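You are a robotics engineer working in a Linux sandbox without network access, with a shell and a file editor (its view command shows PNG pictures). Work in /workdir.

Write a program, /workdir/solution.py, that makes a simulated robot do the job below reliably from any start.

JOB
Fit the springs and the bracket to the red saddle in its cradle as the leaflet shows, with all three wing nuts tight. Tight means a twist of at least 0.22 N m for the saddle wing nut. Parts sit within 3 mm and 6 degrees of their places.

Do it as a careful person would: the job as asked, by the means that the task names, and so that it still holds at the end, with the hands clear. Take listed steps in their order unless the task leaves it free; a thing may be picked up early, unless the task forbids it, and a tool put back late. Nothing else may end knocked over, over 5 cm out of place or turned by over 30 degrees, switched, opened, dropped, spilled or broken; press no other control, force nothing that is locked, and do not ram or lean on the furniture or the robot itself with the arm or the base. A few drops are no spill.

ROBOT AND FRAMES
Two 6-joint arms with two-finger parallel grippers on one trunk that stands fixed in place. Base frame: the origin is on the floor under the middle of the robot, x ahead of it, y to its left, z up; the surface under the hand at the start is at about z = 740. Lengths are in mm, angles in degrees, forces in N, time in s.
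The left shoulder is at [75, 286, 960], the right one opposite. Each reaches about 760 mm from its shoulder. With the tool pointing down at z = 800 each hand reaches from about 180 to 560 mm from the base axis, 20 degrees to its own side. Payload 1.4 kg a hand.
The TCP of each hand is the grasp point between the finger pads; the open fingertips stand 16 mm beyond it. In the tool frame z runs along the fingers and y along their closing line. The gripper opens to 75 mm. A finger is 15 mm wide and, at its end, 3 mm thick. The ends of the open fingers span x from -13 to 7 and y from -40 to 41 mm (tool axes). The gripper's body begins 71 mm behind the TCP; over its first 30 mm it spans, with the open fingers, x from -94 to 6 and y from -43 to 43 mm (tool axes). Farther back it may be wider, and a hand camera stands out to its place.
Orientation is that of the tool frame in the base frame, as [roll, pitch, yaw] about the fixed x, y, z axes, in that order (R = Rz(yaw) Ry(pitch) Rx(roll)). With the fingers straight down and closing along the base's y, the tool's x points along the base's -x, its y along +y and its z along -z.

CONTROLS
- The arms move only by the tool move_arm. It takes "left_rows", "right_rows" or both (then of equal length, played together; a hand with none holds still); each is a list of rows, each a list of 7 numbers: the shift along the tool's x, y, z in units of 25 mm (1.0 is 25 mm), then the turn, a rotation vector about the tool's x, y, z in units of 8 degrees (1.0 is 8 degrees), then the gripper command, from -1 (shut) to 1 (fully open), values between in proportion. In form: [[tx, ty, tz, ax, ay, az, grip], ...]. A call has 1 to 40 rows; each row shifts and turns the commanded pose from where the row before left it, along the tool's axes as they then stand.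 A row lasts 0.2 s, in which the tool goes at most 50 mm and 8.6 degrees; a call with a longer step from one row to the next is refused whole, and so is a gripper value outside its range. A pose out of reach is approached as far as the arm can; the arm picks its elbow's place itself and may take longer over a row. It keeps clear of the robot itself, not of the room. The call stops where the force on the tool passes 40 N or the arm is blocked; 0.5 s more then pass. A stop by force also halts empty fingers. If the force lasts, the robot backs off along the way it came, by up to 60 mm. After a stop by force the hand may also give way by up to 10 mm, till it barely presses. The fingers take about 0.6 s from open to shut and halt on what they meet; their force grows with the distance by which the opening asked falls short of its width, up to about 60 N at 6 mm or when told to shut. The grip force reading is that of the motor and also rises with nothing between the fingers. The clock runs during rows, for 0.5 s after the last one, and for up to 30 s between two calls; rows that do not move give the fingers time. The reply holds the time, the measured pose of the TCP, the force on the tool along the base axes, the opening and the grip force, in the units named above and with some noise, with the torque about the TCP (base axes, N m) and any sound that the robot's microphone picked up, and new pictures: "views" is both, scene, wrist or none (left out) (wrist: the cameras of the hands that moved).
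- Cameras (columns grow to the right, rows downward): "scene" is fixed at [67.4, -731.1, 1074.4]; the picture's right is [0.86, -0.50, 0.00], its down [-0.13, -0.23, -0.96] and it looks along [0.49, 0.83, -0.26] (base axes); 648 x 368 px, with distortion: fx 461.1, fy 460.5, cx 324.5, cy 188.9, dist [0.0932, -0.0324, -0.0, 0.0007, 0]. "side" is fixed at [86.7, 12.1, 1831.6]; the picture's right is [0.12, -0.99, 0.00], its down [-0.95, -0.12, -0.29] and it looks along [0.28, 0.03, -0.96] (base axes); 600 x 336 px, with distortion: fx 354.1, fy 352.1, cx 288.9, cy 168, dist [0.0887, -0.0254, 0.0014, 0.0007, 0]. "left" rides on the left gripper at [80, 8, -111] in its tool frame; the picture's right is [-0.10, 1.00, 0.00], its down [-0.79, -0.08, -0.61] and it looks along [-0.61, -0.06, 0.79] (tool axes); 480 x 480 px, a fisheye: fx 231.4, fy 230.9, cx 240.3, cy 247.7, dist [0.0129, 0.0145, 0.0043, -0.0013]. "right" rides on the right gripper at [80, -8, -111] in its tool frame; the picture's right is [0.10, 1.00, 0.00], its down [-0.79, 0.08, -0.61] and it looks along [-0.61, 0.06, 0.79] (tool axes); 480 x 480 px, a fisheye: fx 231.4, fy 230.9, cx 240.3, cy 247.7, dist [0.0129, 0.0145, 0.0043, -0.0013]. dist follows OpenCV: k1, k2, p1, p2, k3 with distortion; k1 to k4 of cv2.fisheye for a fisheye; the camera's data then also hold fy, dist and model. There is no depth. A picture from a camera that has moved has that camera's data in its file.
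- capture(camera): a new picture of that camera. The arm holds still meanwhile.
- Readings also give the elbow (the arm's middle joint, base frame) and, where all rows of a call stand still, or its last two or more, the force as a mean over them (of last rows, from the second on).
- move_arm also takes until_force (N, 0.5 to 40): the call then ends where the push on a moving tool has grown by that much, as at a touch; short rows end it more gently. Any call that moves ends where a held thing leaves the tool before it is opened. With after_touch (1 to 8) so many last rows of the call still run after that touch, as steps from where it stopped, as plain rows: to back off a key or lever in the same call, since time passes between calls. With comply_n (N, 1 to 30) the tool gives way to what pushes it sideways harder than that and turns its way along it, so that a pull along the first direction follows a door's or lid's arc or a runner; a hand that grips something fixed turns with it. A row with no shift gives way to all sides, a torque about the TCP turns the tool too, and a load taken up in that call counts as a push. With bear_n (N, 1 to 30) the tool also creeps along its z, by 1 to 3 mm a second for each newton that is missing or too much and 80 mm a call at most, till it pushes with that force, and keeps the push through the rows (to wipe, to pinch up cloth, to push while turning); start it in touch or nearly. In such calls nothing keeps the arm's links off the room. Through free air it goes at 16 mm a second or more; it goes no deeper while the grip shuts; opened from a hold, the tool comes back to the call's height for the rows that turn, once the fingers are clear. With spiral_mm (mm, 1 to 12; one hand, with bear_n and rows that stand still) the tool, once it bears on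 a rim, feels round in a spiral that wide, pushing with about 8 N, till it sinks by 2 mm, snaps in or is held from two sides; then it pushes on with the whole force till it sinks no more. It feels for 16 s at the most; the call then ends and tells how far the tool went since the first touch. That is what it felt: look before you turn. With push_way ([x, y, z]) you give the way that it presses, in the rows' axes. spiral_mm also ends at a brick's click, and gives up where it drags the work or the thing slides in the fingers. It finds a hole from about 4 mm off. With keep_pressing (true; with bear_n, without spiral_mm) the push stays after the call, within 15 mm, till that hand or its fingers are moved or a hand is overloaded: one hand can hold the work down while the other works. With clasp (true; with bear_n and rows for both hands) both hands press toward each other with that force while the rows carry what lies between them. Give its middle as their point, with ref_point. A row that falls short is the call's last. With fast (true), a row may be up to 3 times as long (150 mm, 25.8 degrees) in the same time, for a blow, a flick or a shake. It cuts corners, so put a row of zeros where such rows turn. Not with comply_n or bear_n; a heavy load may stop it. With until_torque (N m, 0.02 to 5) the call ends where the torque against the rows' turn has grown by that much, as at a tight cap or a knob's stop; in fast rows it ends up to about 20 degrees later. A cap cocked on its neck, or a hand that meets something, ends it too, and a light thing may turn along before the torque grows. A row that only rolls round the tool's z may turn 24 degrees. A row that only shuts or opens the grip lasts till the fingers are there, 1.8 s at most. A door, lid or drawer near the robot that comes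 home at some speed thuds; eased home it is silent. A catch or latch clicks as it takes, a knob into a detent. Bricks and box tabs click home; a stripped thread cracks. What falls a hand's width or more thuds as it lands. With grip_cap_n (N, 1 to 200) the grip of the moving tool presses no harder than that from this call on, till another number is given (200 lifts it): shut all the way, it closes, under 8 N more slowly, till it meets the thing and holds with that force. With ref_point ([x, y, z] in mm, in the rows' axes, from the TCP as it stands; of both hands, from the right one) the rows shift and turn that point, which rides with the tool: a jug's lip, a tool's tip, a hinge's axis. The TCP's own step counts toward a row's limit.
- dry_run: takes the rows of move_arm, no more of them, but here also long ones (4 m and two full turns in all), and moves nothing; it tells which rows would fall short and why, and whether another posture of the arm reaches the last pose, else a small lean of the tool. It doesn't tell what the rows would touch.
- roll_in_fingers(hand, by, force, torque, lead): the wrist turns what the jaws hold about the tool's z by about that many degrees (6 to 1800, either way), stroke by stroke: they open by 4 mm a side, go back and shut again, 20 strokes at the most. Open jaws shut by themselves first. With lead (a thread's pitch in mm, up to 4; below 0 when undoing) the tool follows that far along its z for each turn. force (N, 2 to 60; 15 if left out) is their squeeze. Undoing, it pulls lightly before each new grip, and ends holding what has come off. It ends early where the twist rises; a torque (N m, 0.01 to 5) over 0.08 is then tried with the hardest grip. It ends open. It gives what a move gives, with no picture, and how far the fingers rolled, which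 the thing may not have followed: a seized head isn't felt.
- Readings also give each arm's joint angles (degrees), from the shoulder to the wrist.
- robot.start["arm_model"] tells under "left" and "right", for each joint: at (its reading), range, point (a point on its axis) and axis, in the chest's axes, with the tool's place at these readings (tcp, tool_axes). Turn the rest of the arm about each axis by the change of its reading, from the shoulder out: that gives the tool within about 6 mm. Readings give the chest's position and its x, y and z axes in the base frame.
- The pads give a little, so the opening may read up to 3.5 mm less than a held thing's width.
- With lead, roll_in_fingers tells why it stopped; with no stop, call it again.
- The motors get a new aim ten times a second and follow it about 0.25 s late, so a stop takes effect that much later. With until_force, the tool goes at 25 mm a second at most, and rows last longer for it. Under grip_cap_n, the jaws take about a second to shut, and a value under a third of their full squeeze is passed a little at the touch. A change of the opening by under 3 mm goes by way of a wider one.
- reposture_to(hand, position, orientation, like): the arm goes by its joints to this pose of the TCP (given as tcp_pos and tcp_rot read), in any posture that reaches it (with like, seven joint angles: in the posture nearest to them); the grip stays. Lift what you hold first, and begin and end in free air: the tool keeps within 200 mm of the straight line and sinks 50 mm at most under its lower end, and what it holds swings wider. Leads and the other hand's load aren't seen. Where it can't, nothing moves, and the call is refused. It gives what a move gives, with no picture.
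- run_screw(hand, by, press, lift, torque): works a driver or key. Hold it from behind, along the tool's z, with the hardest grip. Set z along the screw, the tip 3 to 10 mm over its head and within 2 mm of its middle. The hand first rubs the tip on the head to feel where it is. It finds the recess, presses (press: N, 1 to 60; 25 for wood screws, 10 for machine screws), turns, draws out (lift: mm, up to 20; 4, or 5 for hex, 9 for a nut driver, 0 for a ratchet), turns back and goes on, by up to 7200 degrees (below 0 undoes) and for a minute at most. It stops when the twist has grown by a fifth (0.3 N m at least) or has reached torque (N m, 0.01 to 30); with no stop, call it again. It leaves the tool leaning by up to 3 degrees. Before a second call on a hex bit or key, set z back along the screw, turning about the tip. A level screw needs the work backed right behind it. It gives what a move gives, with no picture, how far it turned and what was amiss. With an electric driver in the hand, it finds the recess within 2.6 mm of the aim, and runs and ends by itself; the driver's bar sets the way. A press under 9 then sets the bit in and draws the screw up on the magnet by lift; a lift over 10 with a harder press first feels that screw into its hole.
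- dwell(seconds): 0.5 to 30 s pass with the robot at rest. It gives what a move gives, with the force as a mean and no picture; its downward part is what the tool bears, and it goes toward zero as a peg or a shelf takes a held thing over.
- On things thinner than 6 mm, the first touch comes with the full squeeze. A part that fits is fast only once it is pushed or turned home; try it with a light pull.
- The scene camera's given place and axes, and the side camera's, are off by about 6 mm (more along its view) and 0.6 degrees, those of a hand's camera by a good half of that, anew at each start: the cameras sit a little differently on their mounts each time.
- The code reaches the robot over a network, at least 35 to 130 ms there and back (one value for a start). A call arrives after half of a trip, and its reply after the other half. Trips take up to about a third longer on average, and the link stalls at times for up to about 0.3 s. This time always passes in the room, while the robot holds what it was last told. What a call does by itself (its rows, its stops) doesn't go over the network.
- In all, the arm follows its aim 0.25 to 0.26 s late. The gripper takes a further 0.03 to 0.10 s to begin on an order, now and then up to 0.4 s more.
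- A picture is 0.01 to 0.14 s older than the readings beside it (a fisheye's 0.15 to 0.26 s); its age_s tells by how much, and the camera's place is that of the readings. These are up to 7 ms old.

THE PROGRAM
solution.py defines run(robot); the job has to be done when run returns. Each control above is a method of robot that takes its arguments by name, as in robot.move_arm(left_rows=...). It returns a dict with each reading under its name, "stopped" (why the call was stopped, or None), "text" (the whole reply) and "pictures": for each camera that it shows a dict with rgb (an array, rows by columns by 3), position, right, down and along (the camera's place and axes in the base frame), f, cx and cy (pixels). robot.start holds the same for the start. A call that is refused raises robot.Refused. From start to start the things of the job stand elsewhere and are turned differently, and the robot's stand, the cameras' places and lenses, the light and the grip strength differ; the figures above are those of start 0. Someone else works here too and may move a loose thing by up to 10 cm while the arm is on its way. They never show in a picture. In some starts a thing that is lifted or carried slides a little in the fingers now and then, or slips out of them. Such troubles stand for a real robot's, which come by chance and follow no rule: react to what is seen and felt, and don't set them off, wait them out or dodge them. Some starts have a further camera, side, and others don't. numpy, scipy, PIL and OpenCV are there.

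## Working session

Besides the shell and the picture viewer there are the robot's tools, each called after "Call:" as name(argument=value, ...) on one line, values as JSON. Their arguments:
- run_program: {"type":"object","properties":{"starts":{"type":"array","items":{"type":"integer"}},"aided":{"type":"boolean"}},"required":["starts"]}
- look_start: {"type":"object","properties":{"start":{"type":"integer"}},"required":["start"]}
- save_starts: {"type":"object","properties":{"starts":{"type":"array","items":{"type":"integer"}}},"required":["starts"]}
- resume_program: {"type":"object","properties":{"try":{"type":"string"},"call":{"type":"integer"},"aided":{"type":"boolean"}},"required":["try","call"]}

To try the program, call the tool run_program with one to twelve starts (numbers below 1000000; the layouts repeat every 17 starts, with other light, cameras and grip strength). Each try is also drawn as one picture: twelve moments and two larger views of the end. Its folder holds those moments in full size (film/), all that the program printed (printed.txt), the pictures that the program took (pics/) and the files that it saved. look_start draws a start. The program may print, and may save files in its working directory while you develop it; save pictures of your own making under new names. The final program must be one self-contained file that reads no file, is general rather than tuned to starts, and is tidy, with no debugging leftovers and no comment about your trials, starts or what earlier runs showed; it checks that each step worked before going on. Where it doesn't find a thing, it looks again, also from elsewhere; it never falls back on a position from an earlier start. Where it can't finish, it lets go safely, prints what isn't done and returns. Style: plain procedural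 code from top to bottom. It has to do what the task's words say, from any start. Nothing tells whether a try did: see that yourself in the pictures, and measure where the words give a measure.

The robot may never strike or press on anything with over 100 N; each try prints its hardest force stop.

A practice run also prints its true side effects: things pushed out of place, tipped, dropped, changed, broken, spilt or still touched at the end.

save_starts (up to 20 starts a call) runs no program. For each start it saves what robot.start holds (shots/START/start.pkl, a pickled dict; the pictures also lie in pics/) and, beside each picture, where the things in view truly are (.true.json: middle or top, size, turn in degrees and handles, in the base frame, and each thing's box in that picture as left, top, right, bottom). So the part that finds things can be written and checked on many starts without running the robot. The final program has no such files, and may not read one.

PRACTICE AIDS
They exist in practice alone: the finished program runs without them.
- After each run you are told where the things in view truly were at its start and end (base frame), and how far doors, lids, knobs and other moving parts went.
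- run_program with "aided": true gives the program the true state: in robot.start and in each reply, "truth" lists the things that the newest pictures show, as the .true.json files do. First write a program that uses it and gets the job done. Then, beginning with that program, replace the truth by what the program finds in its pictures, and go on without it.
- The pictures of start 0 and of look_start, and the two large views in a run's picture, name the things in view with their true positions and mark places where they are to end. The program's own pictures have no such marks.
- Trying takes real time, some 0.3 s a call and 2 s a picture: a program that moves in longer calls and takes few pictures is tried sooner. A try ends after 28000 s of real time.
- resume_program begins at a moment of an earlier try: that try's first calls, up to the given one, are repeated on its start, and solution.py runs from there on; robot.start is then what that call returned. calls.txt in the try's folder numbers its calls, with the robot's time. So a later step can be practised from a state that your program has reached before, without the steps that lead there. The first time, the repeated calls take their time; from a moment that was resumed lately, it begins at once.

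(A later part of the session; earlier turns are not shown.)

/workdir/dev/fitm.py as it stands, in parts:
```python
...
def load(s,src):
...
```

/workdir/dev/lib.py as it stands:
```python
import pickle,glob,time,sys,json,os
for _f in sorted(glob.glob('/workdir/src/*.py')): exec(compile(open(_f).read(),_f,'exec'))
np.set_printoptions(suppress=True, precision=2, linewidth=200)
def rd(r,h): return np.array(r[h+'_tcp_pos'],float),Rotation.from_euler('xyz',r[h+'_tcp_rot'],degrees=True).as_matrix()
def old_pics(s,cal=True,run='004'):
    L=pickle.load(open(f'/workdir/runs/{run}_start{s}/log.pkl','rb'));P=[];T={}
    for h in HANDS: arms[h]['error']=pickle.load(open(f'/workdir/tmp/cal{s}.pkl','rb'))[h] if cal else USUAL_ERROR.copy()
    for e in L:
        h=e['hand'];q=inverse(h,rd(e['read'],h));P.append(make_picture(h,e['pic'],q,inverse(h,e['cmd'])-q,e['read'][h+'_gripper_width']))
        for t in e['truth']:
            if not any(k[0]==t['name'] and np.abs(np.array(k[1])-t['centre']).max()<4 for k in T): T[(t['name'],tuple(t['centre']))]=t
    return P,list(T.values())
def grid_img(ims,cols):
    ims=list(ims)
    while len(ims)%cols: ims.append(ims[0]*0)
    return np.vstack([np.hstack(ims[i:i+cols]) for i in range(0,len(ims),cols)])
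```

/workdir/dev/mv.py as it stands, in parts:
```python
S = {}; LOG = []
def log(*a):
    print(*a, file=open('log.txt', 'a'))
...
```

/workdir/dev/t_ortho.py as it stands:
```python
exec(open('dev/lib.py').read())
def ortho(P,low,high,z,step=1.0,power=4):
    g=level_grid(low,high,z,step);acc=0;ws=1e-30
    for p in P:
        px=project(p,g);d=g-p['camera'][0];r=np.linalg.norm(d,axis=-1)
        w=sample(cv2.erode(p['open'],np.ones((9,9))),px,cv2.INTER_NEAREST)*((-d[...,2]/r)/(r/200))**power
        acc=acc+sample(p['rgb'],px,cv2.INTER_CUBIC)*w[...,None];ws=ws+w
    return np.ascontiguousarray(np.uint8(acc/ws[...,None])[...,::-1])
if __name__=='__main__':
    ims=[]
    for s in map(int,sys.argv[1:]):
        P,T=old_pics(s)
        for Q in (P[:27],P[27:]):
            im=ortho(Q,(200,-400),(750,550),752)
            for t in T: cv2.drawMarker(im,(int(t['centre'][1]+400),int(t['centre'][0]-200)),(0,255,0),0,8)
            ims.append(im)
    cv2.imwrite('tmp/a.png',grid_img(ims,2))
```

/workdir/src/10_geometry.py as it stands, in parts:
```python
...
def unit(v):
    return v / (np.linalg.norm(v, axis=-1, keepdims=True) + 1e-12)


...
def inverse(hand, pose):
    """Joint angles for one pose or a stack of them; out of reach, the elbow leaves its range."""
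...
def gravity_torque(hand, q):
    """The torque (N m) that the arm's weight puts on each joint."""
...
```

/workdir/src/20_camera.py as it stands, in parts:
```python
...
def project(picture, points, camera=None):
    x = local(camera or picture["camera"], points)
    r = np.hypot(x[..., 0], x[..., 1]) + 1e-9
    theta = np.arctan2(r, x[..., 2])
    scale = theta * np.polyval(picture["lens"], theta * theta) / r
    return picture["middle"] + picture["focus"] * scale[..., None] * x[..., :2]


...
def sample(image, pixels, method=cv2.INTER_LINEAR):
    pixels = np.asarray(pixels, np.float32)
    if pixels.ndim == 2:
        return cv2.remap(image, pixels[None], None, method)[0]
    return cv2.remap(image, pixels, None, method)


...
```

View /workdir/tmp/a.png

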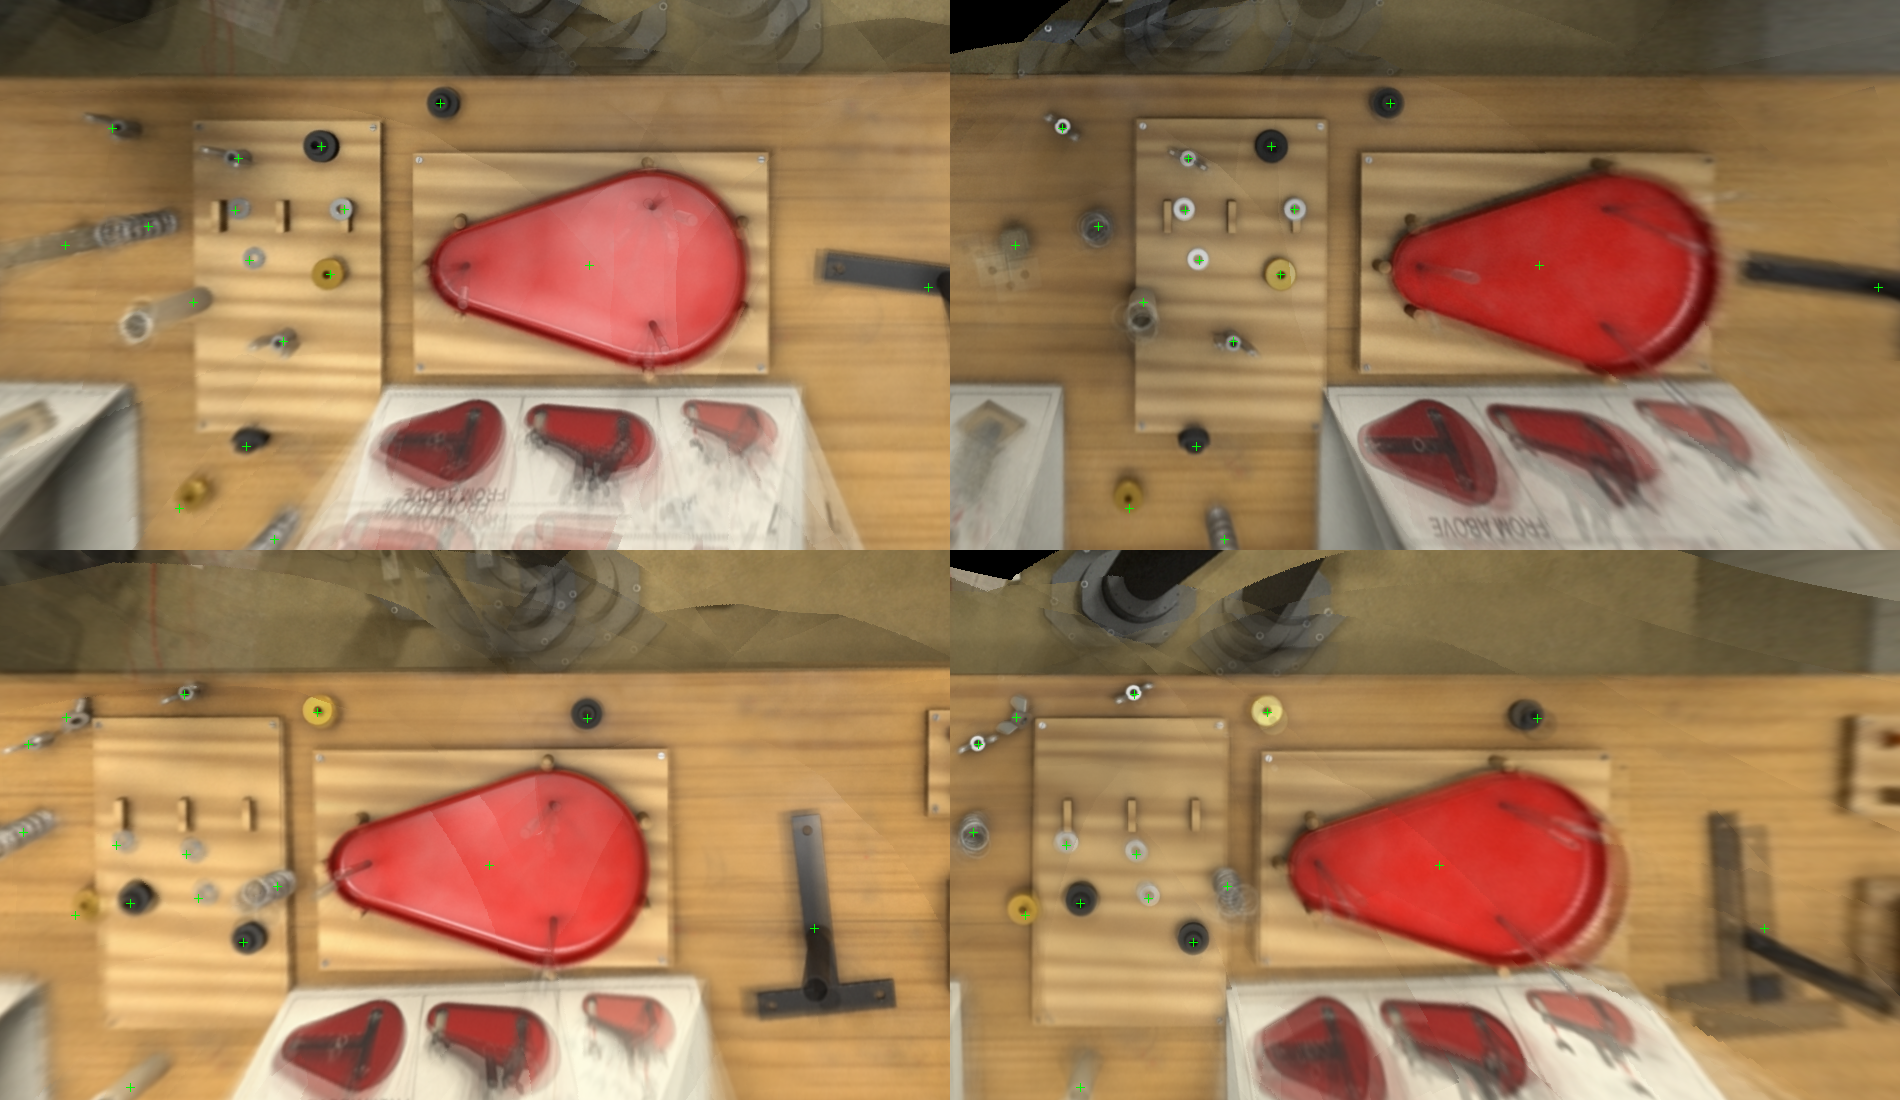

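```bash
cd /workdir
cat > tmp/b.py <<'E'
exec(open('dev/lib.py').read())
im=np.full((3*300,6*310,3),255,np.uint8)
for k,s in enumerate((17,18,19)):
    L=pickle.load(open(f'/workdir/runs/004_start{s}/log.pkl','rb'));prev={}
    for e in L:
        h=e['hand'];q=inverse(h,rd(e['read'],h));lag=inverse(h,e['cmd'])-q;g=gravity_torque(h,q)
        if h in prev:
            for j in range(6):
                x=[q[0]/200+.5,g[1]/16,g[2]/10,g[3]/3,g[4]/1.5+.5,q[5]/240+.5][j]
                cv2.circle(im,(int(310*j+300*x),int(300*k+150-lag[j]*130)),3,(0,0,255) if q[j]>prev[h][j] else (255,0,0),-1 if h=='left' else 1)
        prev[h]=q
    for v in (-1,-.5,0,.5,1): cv2.line(im,(0,int(300*k+150-v*130)),(2000,int(300*k+150-v*130)),(180,180,180) if v else (0,0,0))
for j in range(6): cv2.line(im,(310*j,0),(310*j,900),(0,0,0))
cv2.imwrite('tmp/a.png',im)
E
python tmp/b.py; ls runs/002_start0/pics | wc -l; cat runs/005_start0/log.txt | tail -30
```

```text
42
 r [440. -70. 880.] err [ 0.2 -1.4 -5. ] dq [-0.14  0.84 -0.29  0.25  0.14  0.25] F [1.2, 0.7, -0.4] w 75.0  42.6
 l [400.  10. 900.] err [-10.8   6.3  -4.3] dq [-0.01  0.46  0.22  2.45  0.27  0.88] F [-1.1, -0.1, 0.1] w 0.0  45.7
 l [400.  10. 900.] err [-9.5  5.6 -4.4] dq [0.01 0.4  0.34 1.98 0.27 0.91] F [-0.1, 0.8, -0.1] w 25.8  47.6
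 l [400.  10. 900.] err [-20.5  10.   -3.2] dq [-0.22 -0.11  1.01  4.    0.58  1.28] F [-3.3, 3.1, 0.0] w 74.3  49.3
 l [ 365.84  300.   1043.14] err [ 3.36 -0.1   0.06] dq [-0.04  0.35 -0.3  -0.45 -0.12 -0.32] F [0.9, -0.7, 1.2] w 74.8  53.5
 r [ 250. -420.  900.] err [ 2.6  0.8 -1.2] dq [ 0.32  0.58 -0.3  -0.17 -0.3  -0.08] F [0.3, -0.4, -0.6] w 75.0  57.9
 r [ 250. -420.  900.] err [ 1.  -1.3  0.3] dq [-0.29  0.25 -0.31 -0.06 -0.08  0.11] F [0.5, -1.4, -0.1] w 75.0  61.2
 r [ 560. -110.  900.] err [-1.4 -1.1 -0.2] dq [-0.08 -0.52  0.19  0.96 -0.27 -0.38] F [-0.9, -0.8, 1.6] w 0.0  66.0
 r [ 560 -110  770] err [ 0.8  0.7 59.9] dq [  0.03 -12.08   3.82   7.56  -0.09  -0.51] F [0.3, 1.3, 0.0] w 0.0 stopped in row 10 (right hand): the force on the tool changed by as much as was asked; the commanded pose now lies on the row's line, as far along as the tool got 70.2
clock: 70.2
left_tcp_pos: [368.8, 300.1, 1042.8]
left_tcp_rot: [179.9, 20.3, -179.7]
left_wrist_force: [0.3, -0.7, 0.2]
left_wrist_torque: [-0.03, 0.02, 0.01]
left_gripper_width: 74.8
left_grip_force: 0.0
left_joint angles: [0.0, 0.4, 0.0, 89.7, 69.6, 90.2, 0.3]
left_elbow: [82.1, 300.2, 1224.0]
right_tcp_pos: [560.8, -109.3, 829.9]
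right_tcp_rot: [-179.1, 80.6, -178.9]
right_wrist_force: [0.3, 1.3, 0.0]
right_wrist_torque: [-0.01, 0.09, -0.06]
right_gripper_width: 0.0
right_grip_force: 46.0
right_joint angles: [29.0, 46.5, 0.0, 121.7, -67.6, 118.3, 5.0]
right_elbow: [245.1, -197.9, 1142.1]
right joints allow a turn about the tool's z of: [110.0, -120.0]
chest position: [-0.1, 0.2, 960.0]
chest axes: [[1.0, 0.0, 0.0], [0.0, 1.0, 0.0], [0.0, 0.0, 1.0]]
stopped in row 10 (right hand): the force on the tool changed by as much as was asked; the commanded pose now lies on the row's line, as far along as the tool got
```

View /workdir/tmp/a.png

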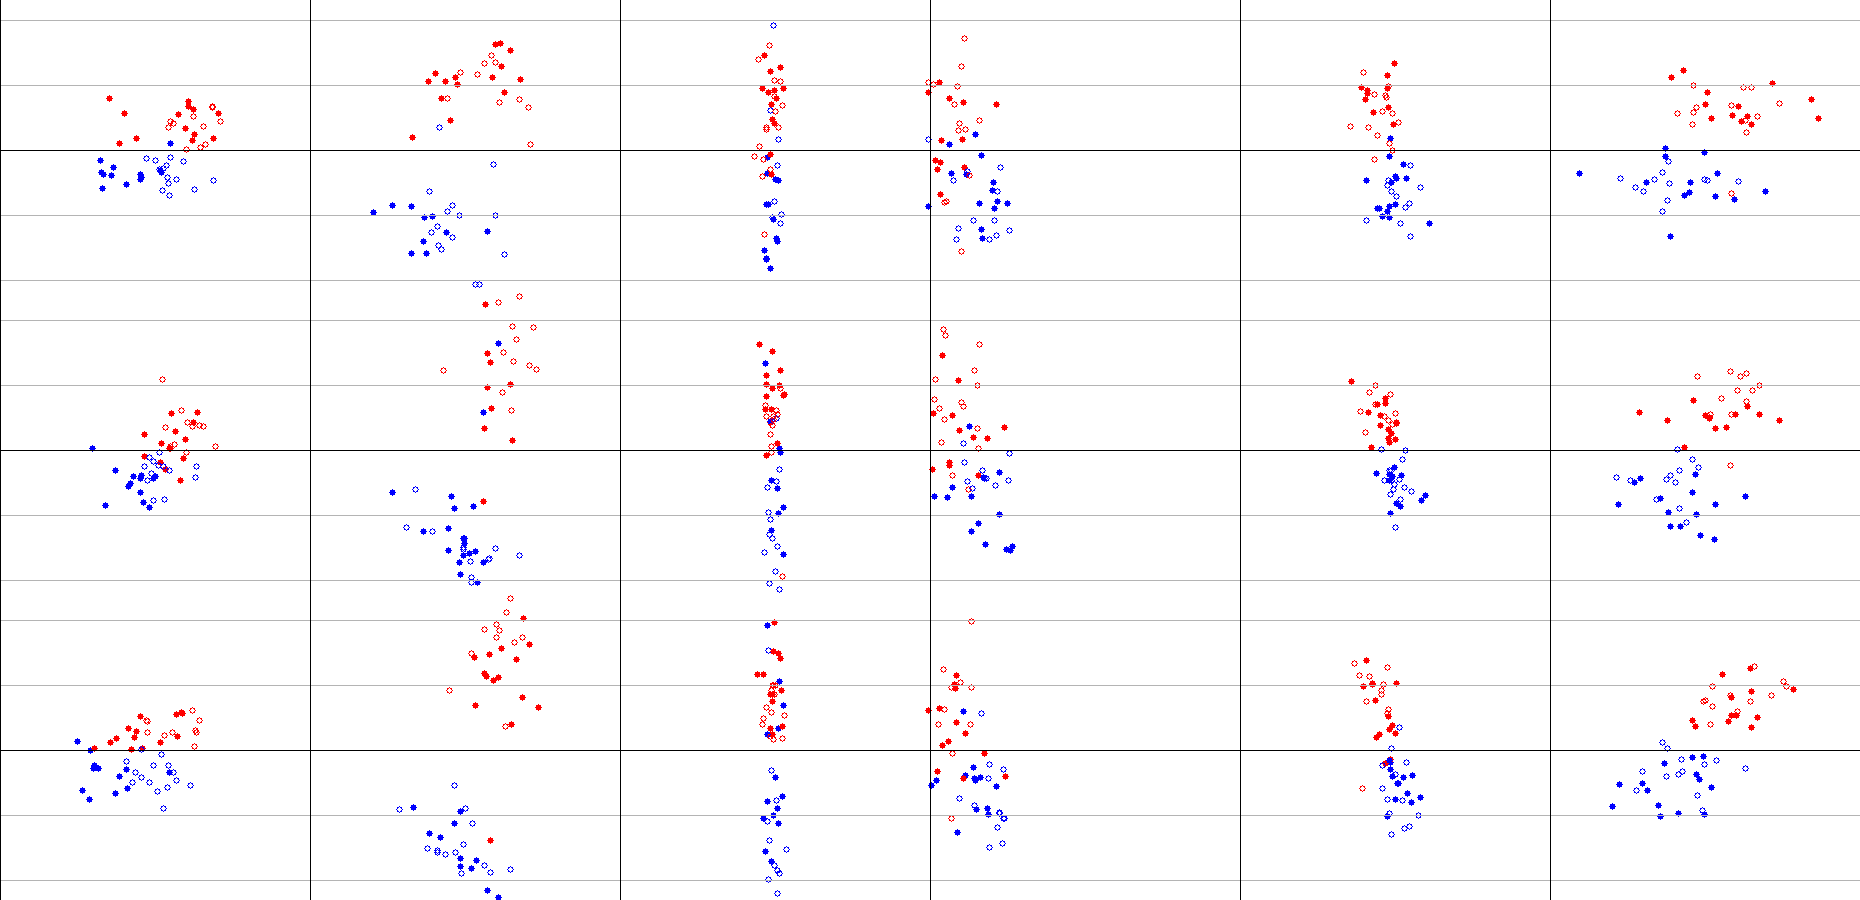

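```bash
cd /workdir && cat > tmp/b.py <<'E'
exec(open('dev/lib.py').read())
def zoom(p,X,size,n=600):
    e=p['camera'][0];d=unit(np.array(X,float)-e);r=unit(np.cross(d,UP));dn=np.cross(d,r)
    u=np.linspace(-size/2,size/2,n);g=X+u[None,:,None]*r+u[:,None,None]*dn
    return np.ascontiguousarray(sample(p['rgb'],project(p,g),cv2.INTER_LANCZOS4)[...,::-1])
ims=[]
for s in (18,24):
    P,T=old_pics(s)
    c=np.array([t['centre'] for t in T if t['name'] in('saddle','red saddle')][0]);print(c,set(t['name'] for t in T))
    for off in ([-55,56,0],[0,-124,0],[55,56,0]):
        X=c+off
        ok=[p for p in P if sample(cv2.erode(p['open'],np.ones((41,41))),project(p,X[None]),0)[0]]
        ok.sort(key=lambda p:np.linalg.norm(p['camera'][0]-X)-.6*np.linalg.norm((p['camera'][0]-X)[:2]))
        print(ok[0]['camera'][0]-X)
        ims.append(zoom(ok[0],X,130))
cv2.imwrite('tmp/a.png',grid_img(ims,3))
E
python tmp/b.py; sed -n '2,5p' tmp/b.py >> dev/lib.py; sed -n '2,8p' dev/t_ortho.py >> dev/lib.py
```

```text
[515. 139. 789.] {'red saddle', 'saddle washer', 'rubber pad', 'linch pin', 'spring cup', 'saddle wing nut', 'coil spring', 'nose spacer', 'pedal block', 'saddle bracket'}
[-175.49  -52.51  144.57]
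[-230.49  127.49  144.57]
[-130.91   29.1   166.14]Traceback (most recent call last):
  File "/workdir/tmp/b.py", line 8, in <module>
    P,T=old_pics(s)
        ~~~~~~~~^^^
  File "<string>", line 9, in old_pics
  File "/workdir/src/20_camera.py", line 91, in make_picture
    locate_picture(picture)
    ~~~~~~~~~~~~~~^^^^^^^^^
  File "/workdir/src/20_camera.py", line 80, in locate_picture
    picture["tool"] = true_tool(hand, picture["q"], picture["lag"], error)
                      ~~~~~~~~~^^^^^^^^^^^^^^^^^^^^^^^^^^^^^^^^^^^^^^^^^^^
  File "/workdir/src/20_camera.py", line 21, in true_tool
    return shifted(forward(hand, bent), error[24:])
  File "/workdir/src/10_geometry.py", line 50, in shifted
    return pose[0] + by, pose[1]
           ~~~~~~~~^~~~
ValueError: operands could not be broadcast together with shapes (3,) (0,) 
```

View /workdir/tmp/a.png

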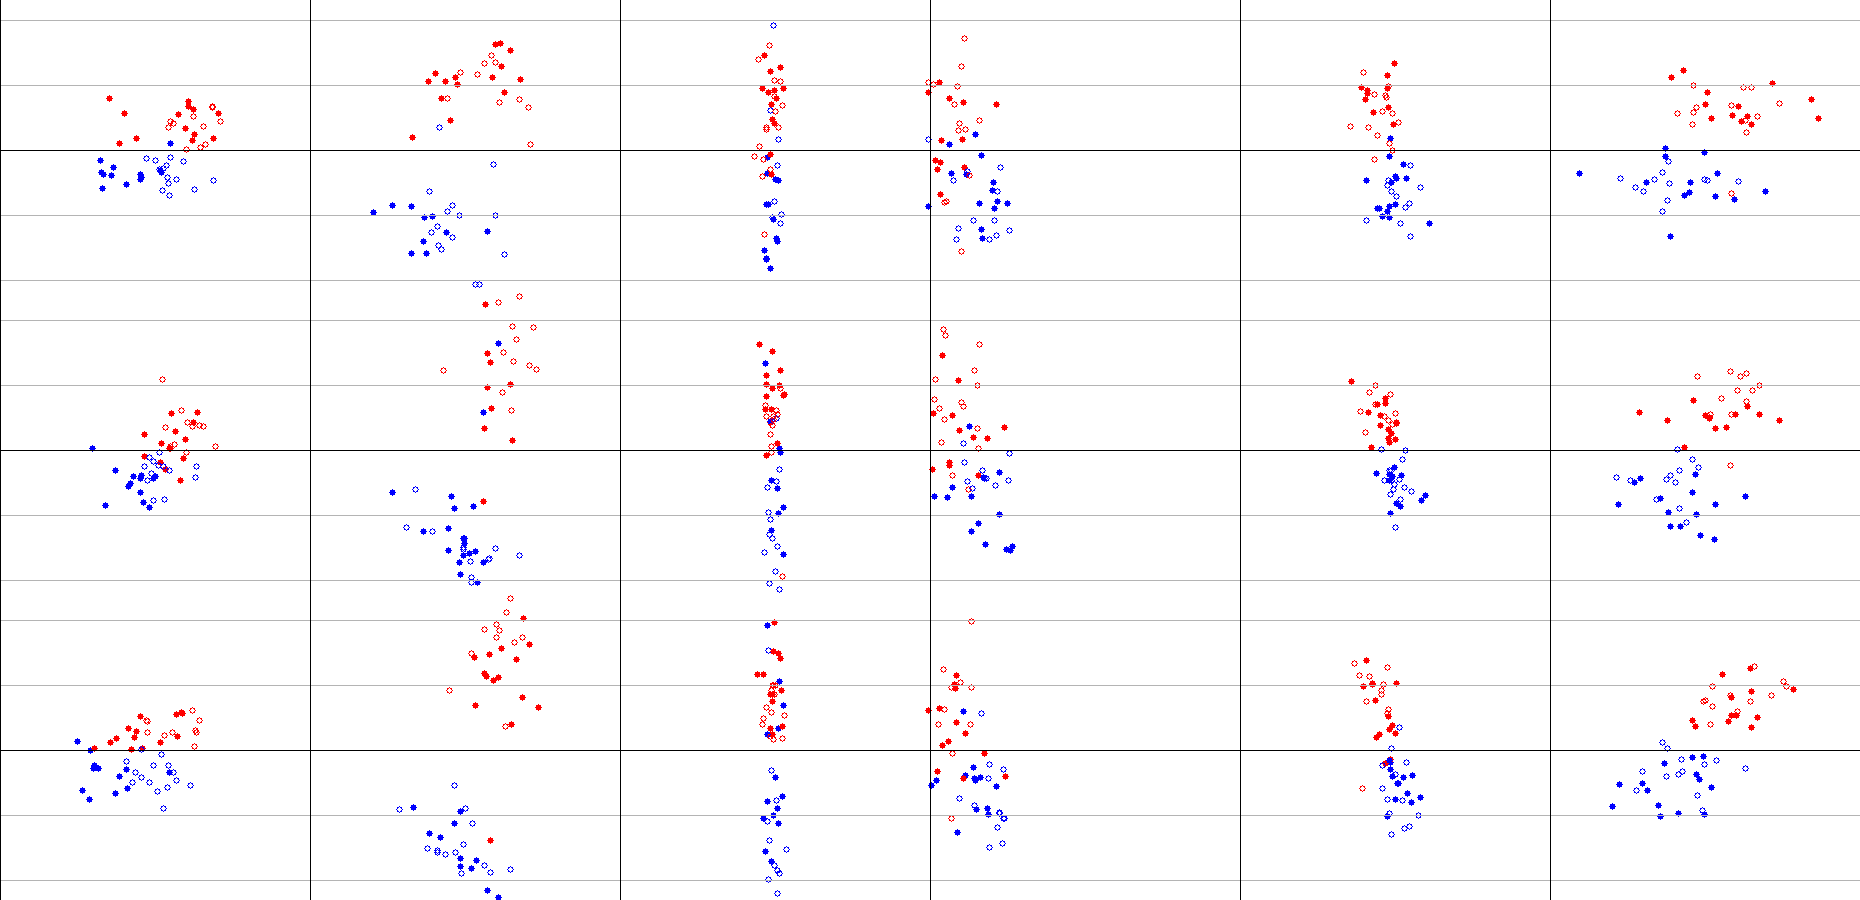

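```bash
cd /workdir && rm -f tmp/a.png; sed -i 's/(18,24)/(17,20)/' tmp/b.py; python tmp/b.py
```

```text
[465. 189. 789.] {'saddle washer', 'red saddle', 'linch pin', 'spring cup', 'saddle bracket', 'rubber pad', 'saddle wing nut', 'coil spring', 'tail reflector', 'pedal block', 'nose spacer'}
[-27.7  -62.42 150.18]
[ -26.25 -121.42  177.28]
[-137.7   -62.42  150.18]
[465. 189. 789.] {'saddle washer', 'red saddle', 'linch pin', 'spring cup', 'repainted wheel', 'saddle bracket', 'rubber pad', 'saddle wing nut', 'coil spring', 'tail reflector', 'pedal block', 'nose spacer'}
[-114.33 -168.37  186.11]
[-95.98  -7.18 166.05]
[-150.98 -187.18  166.05]
```

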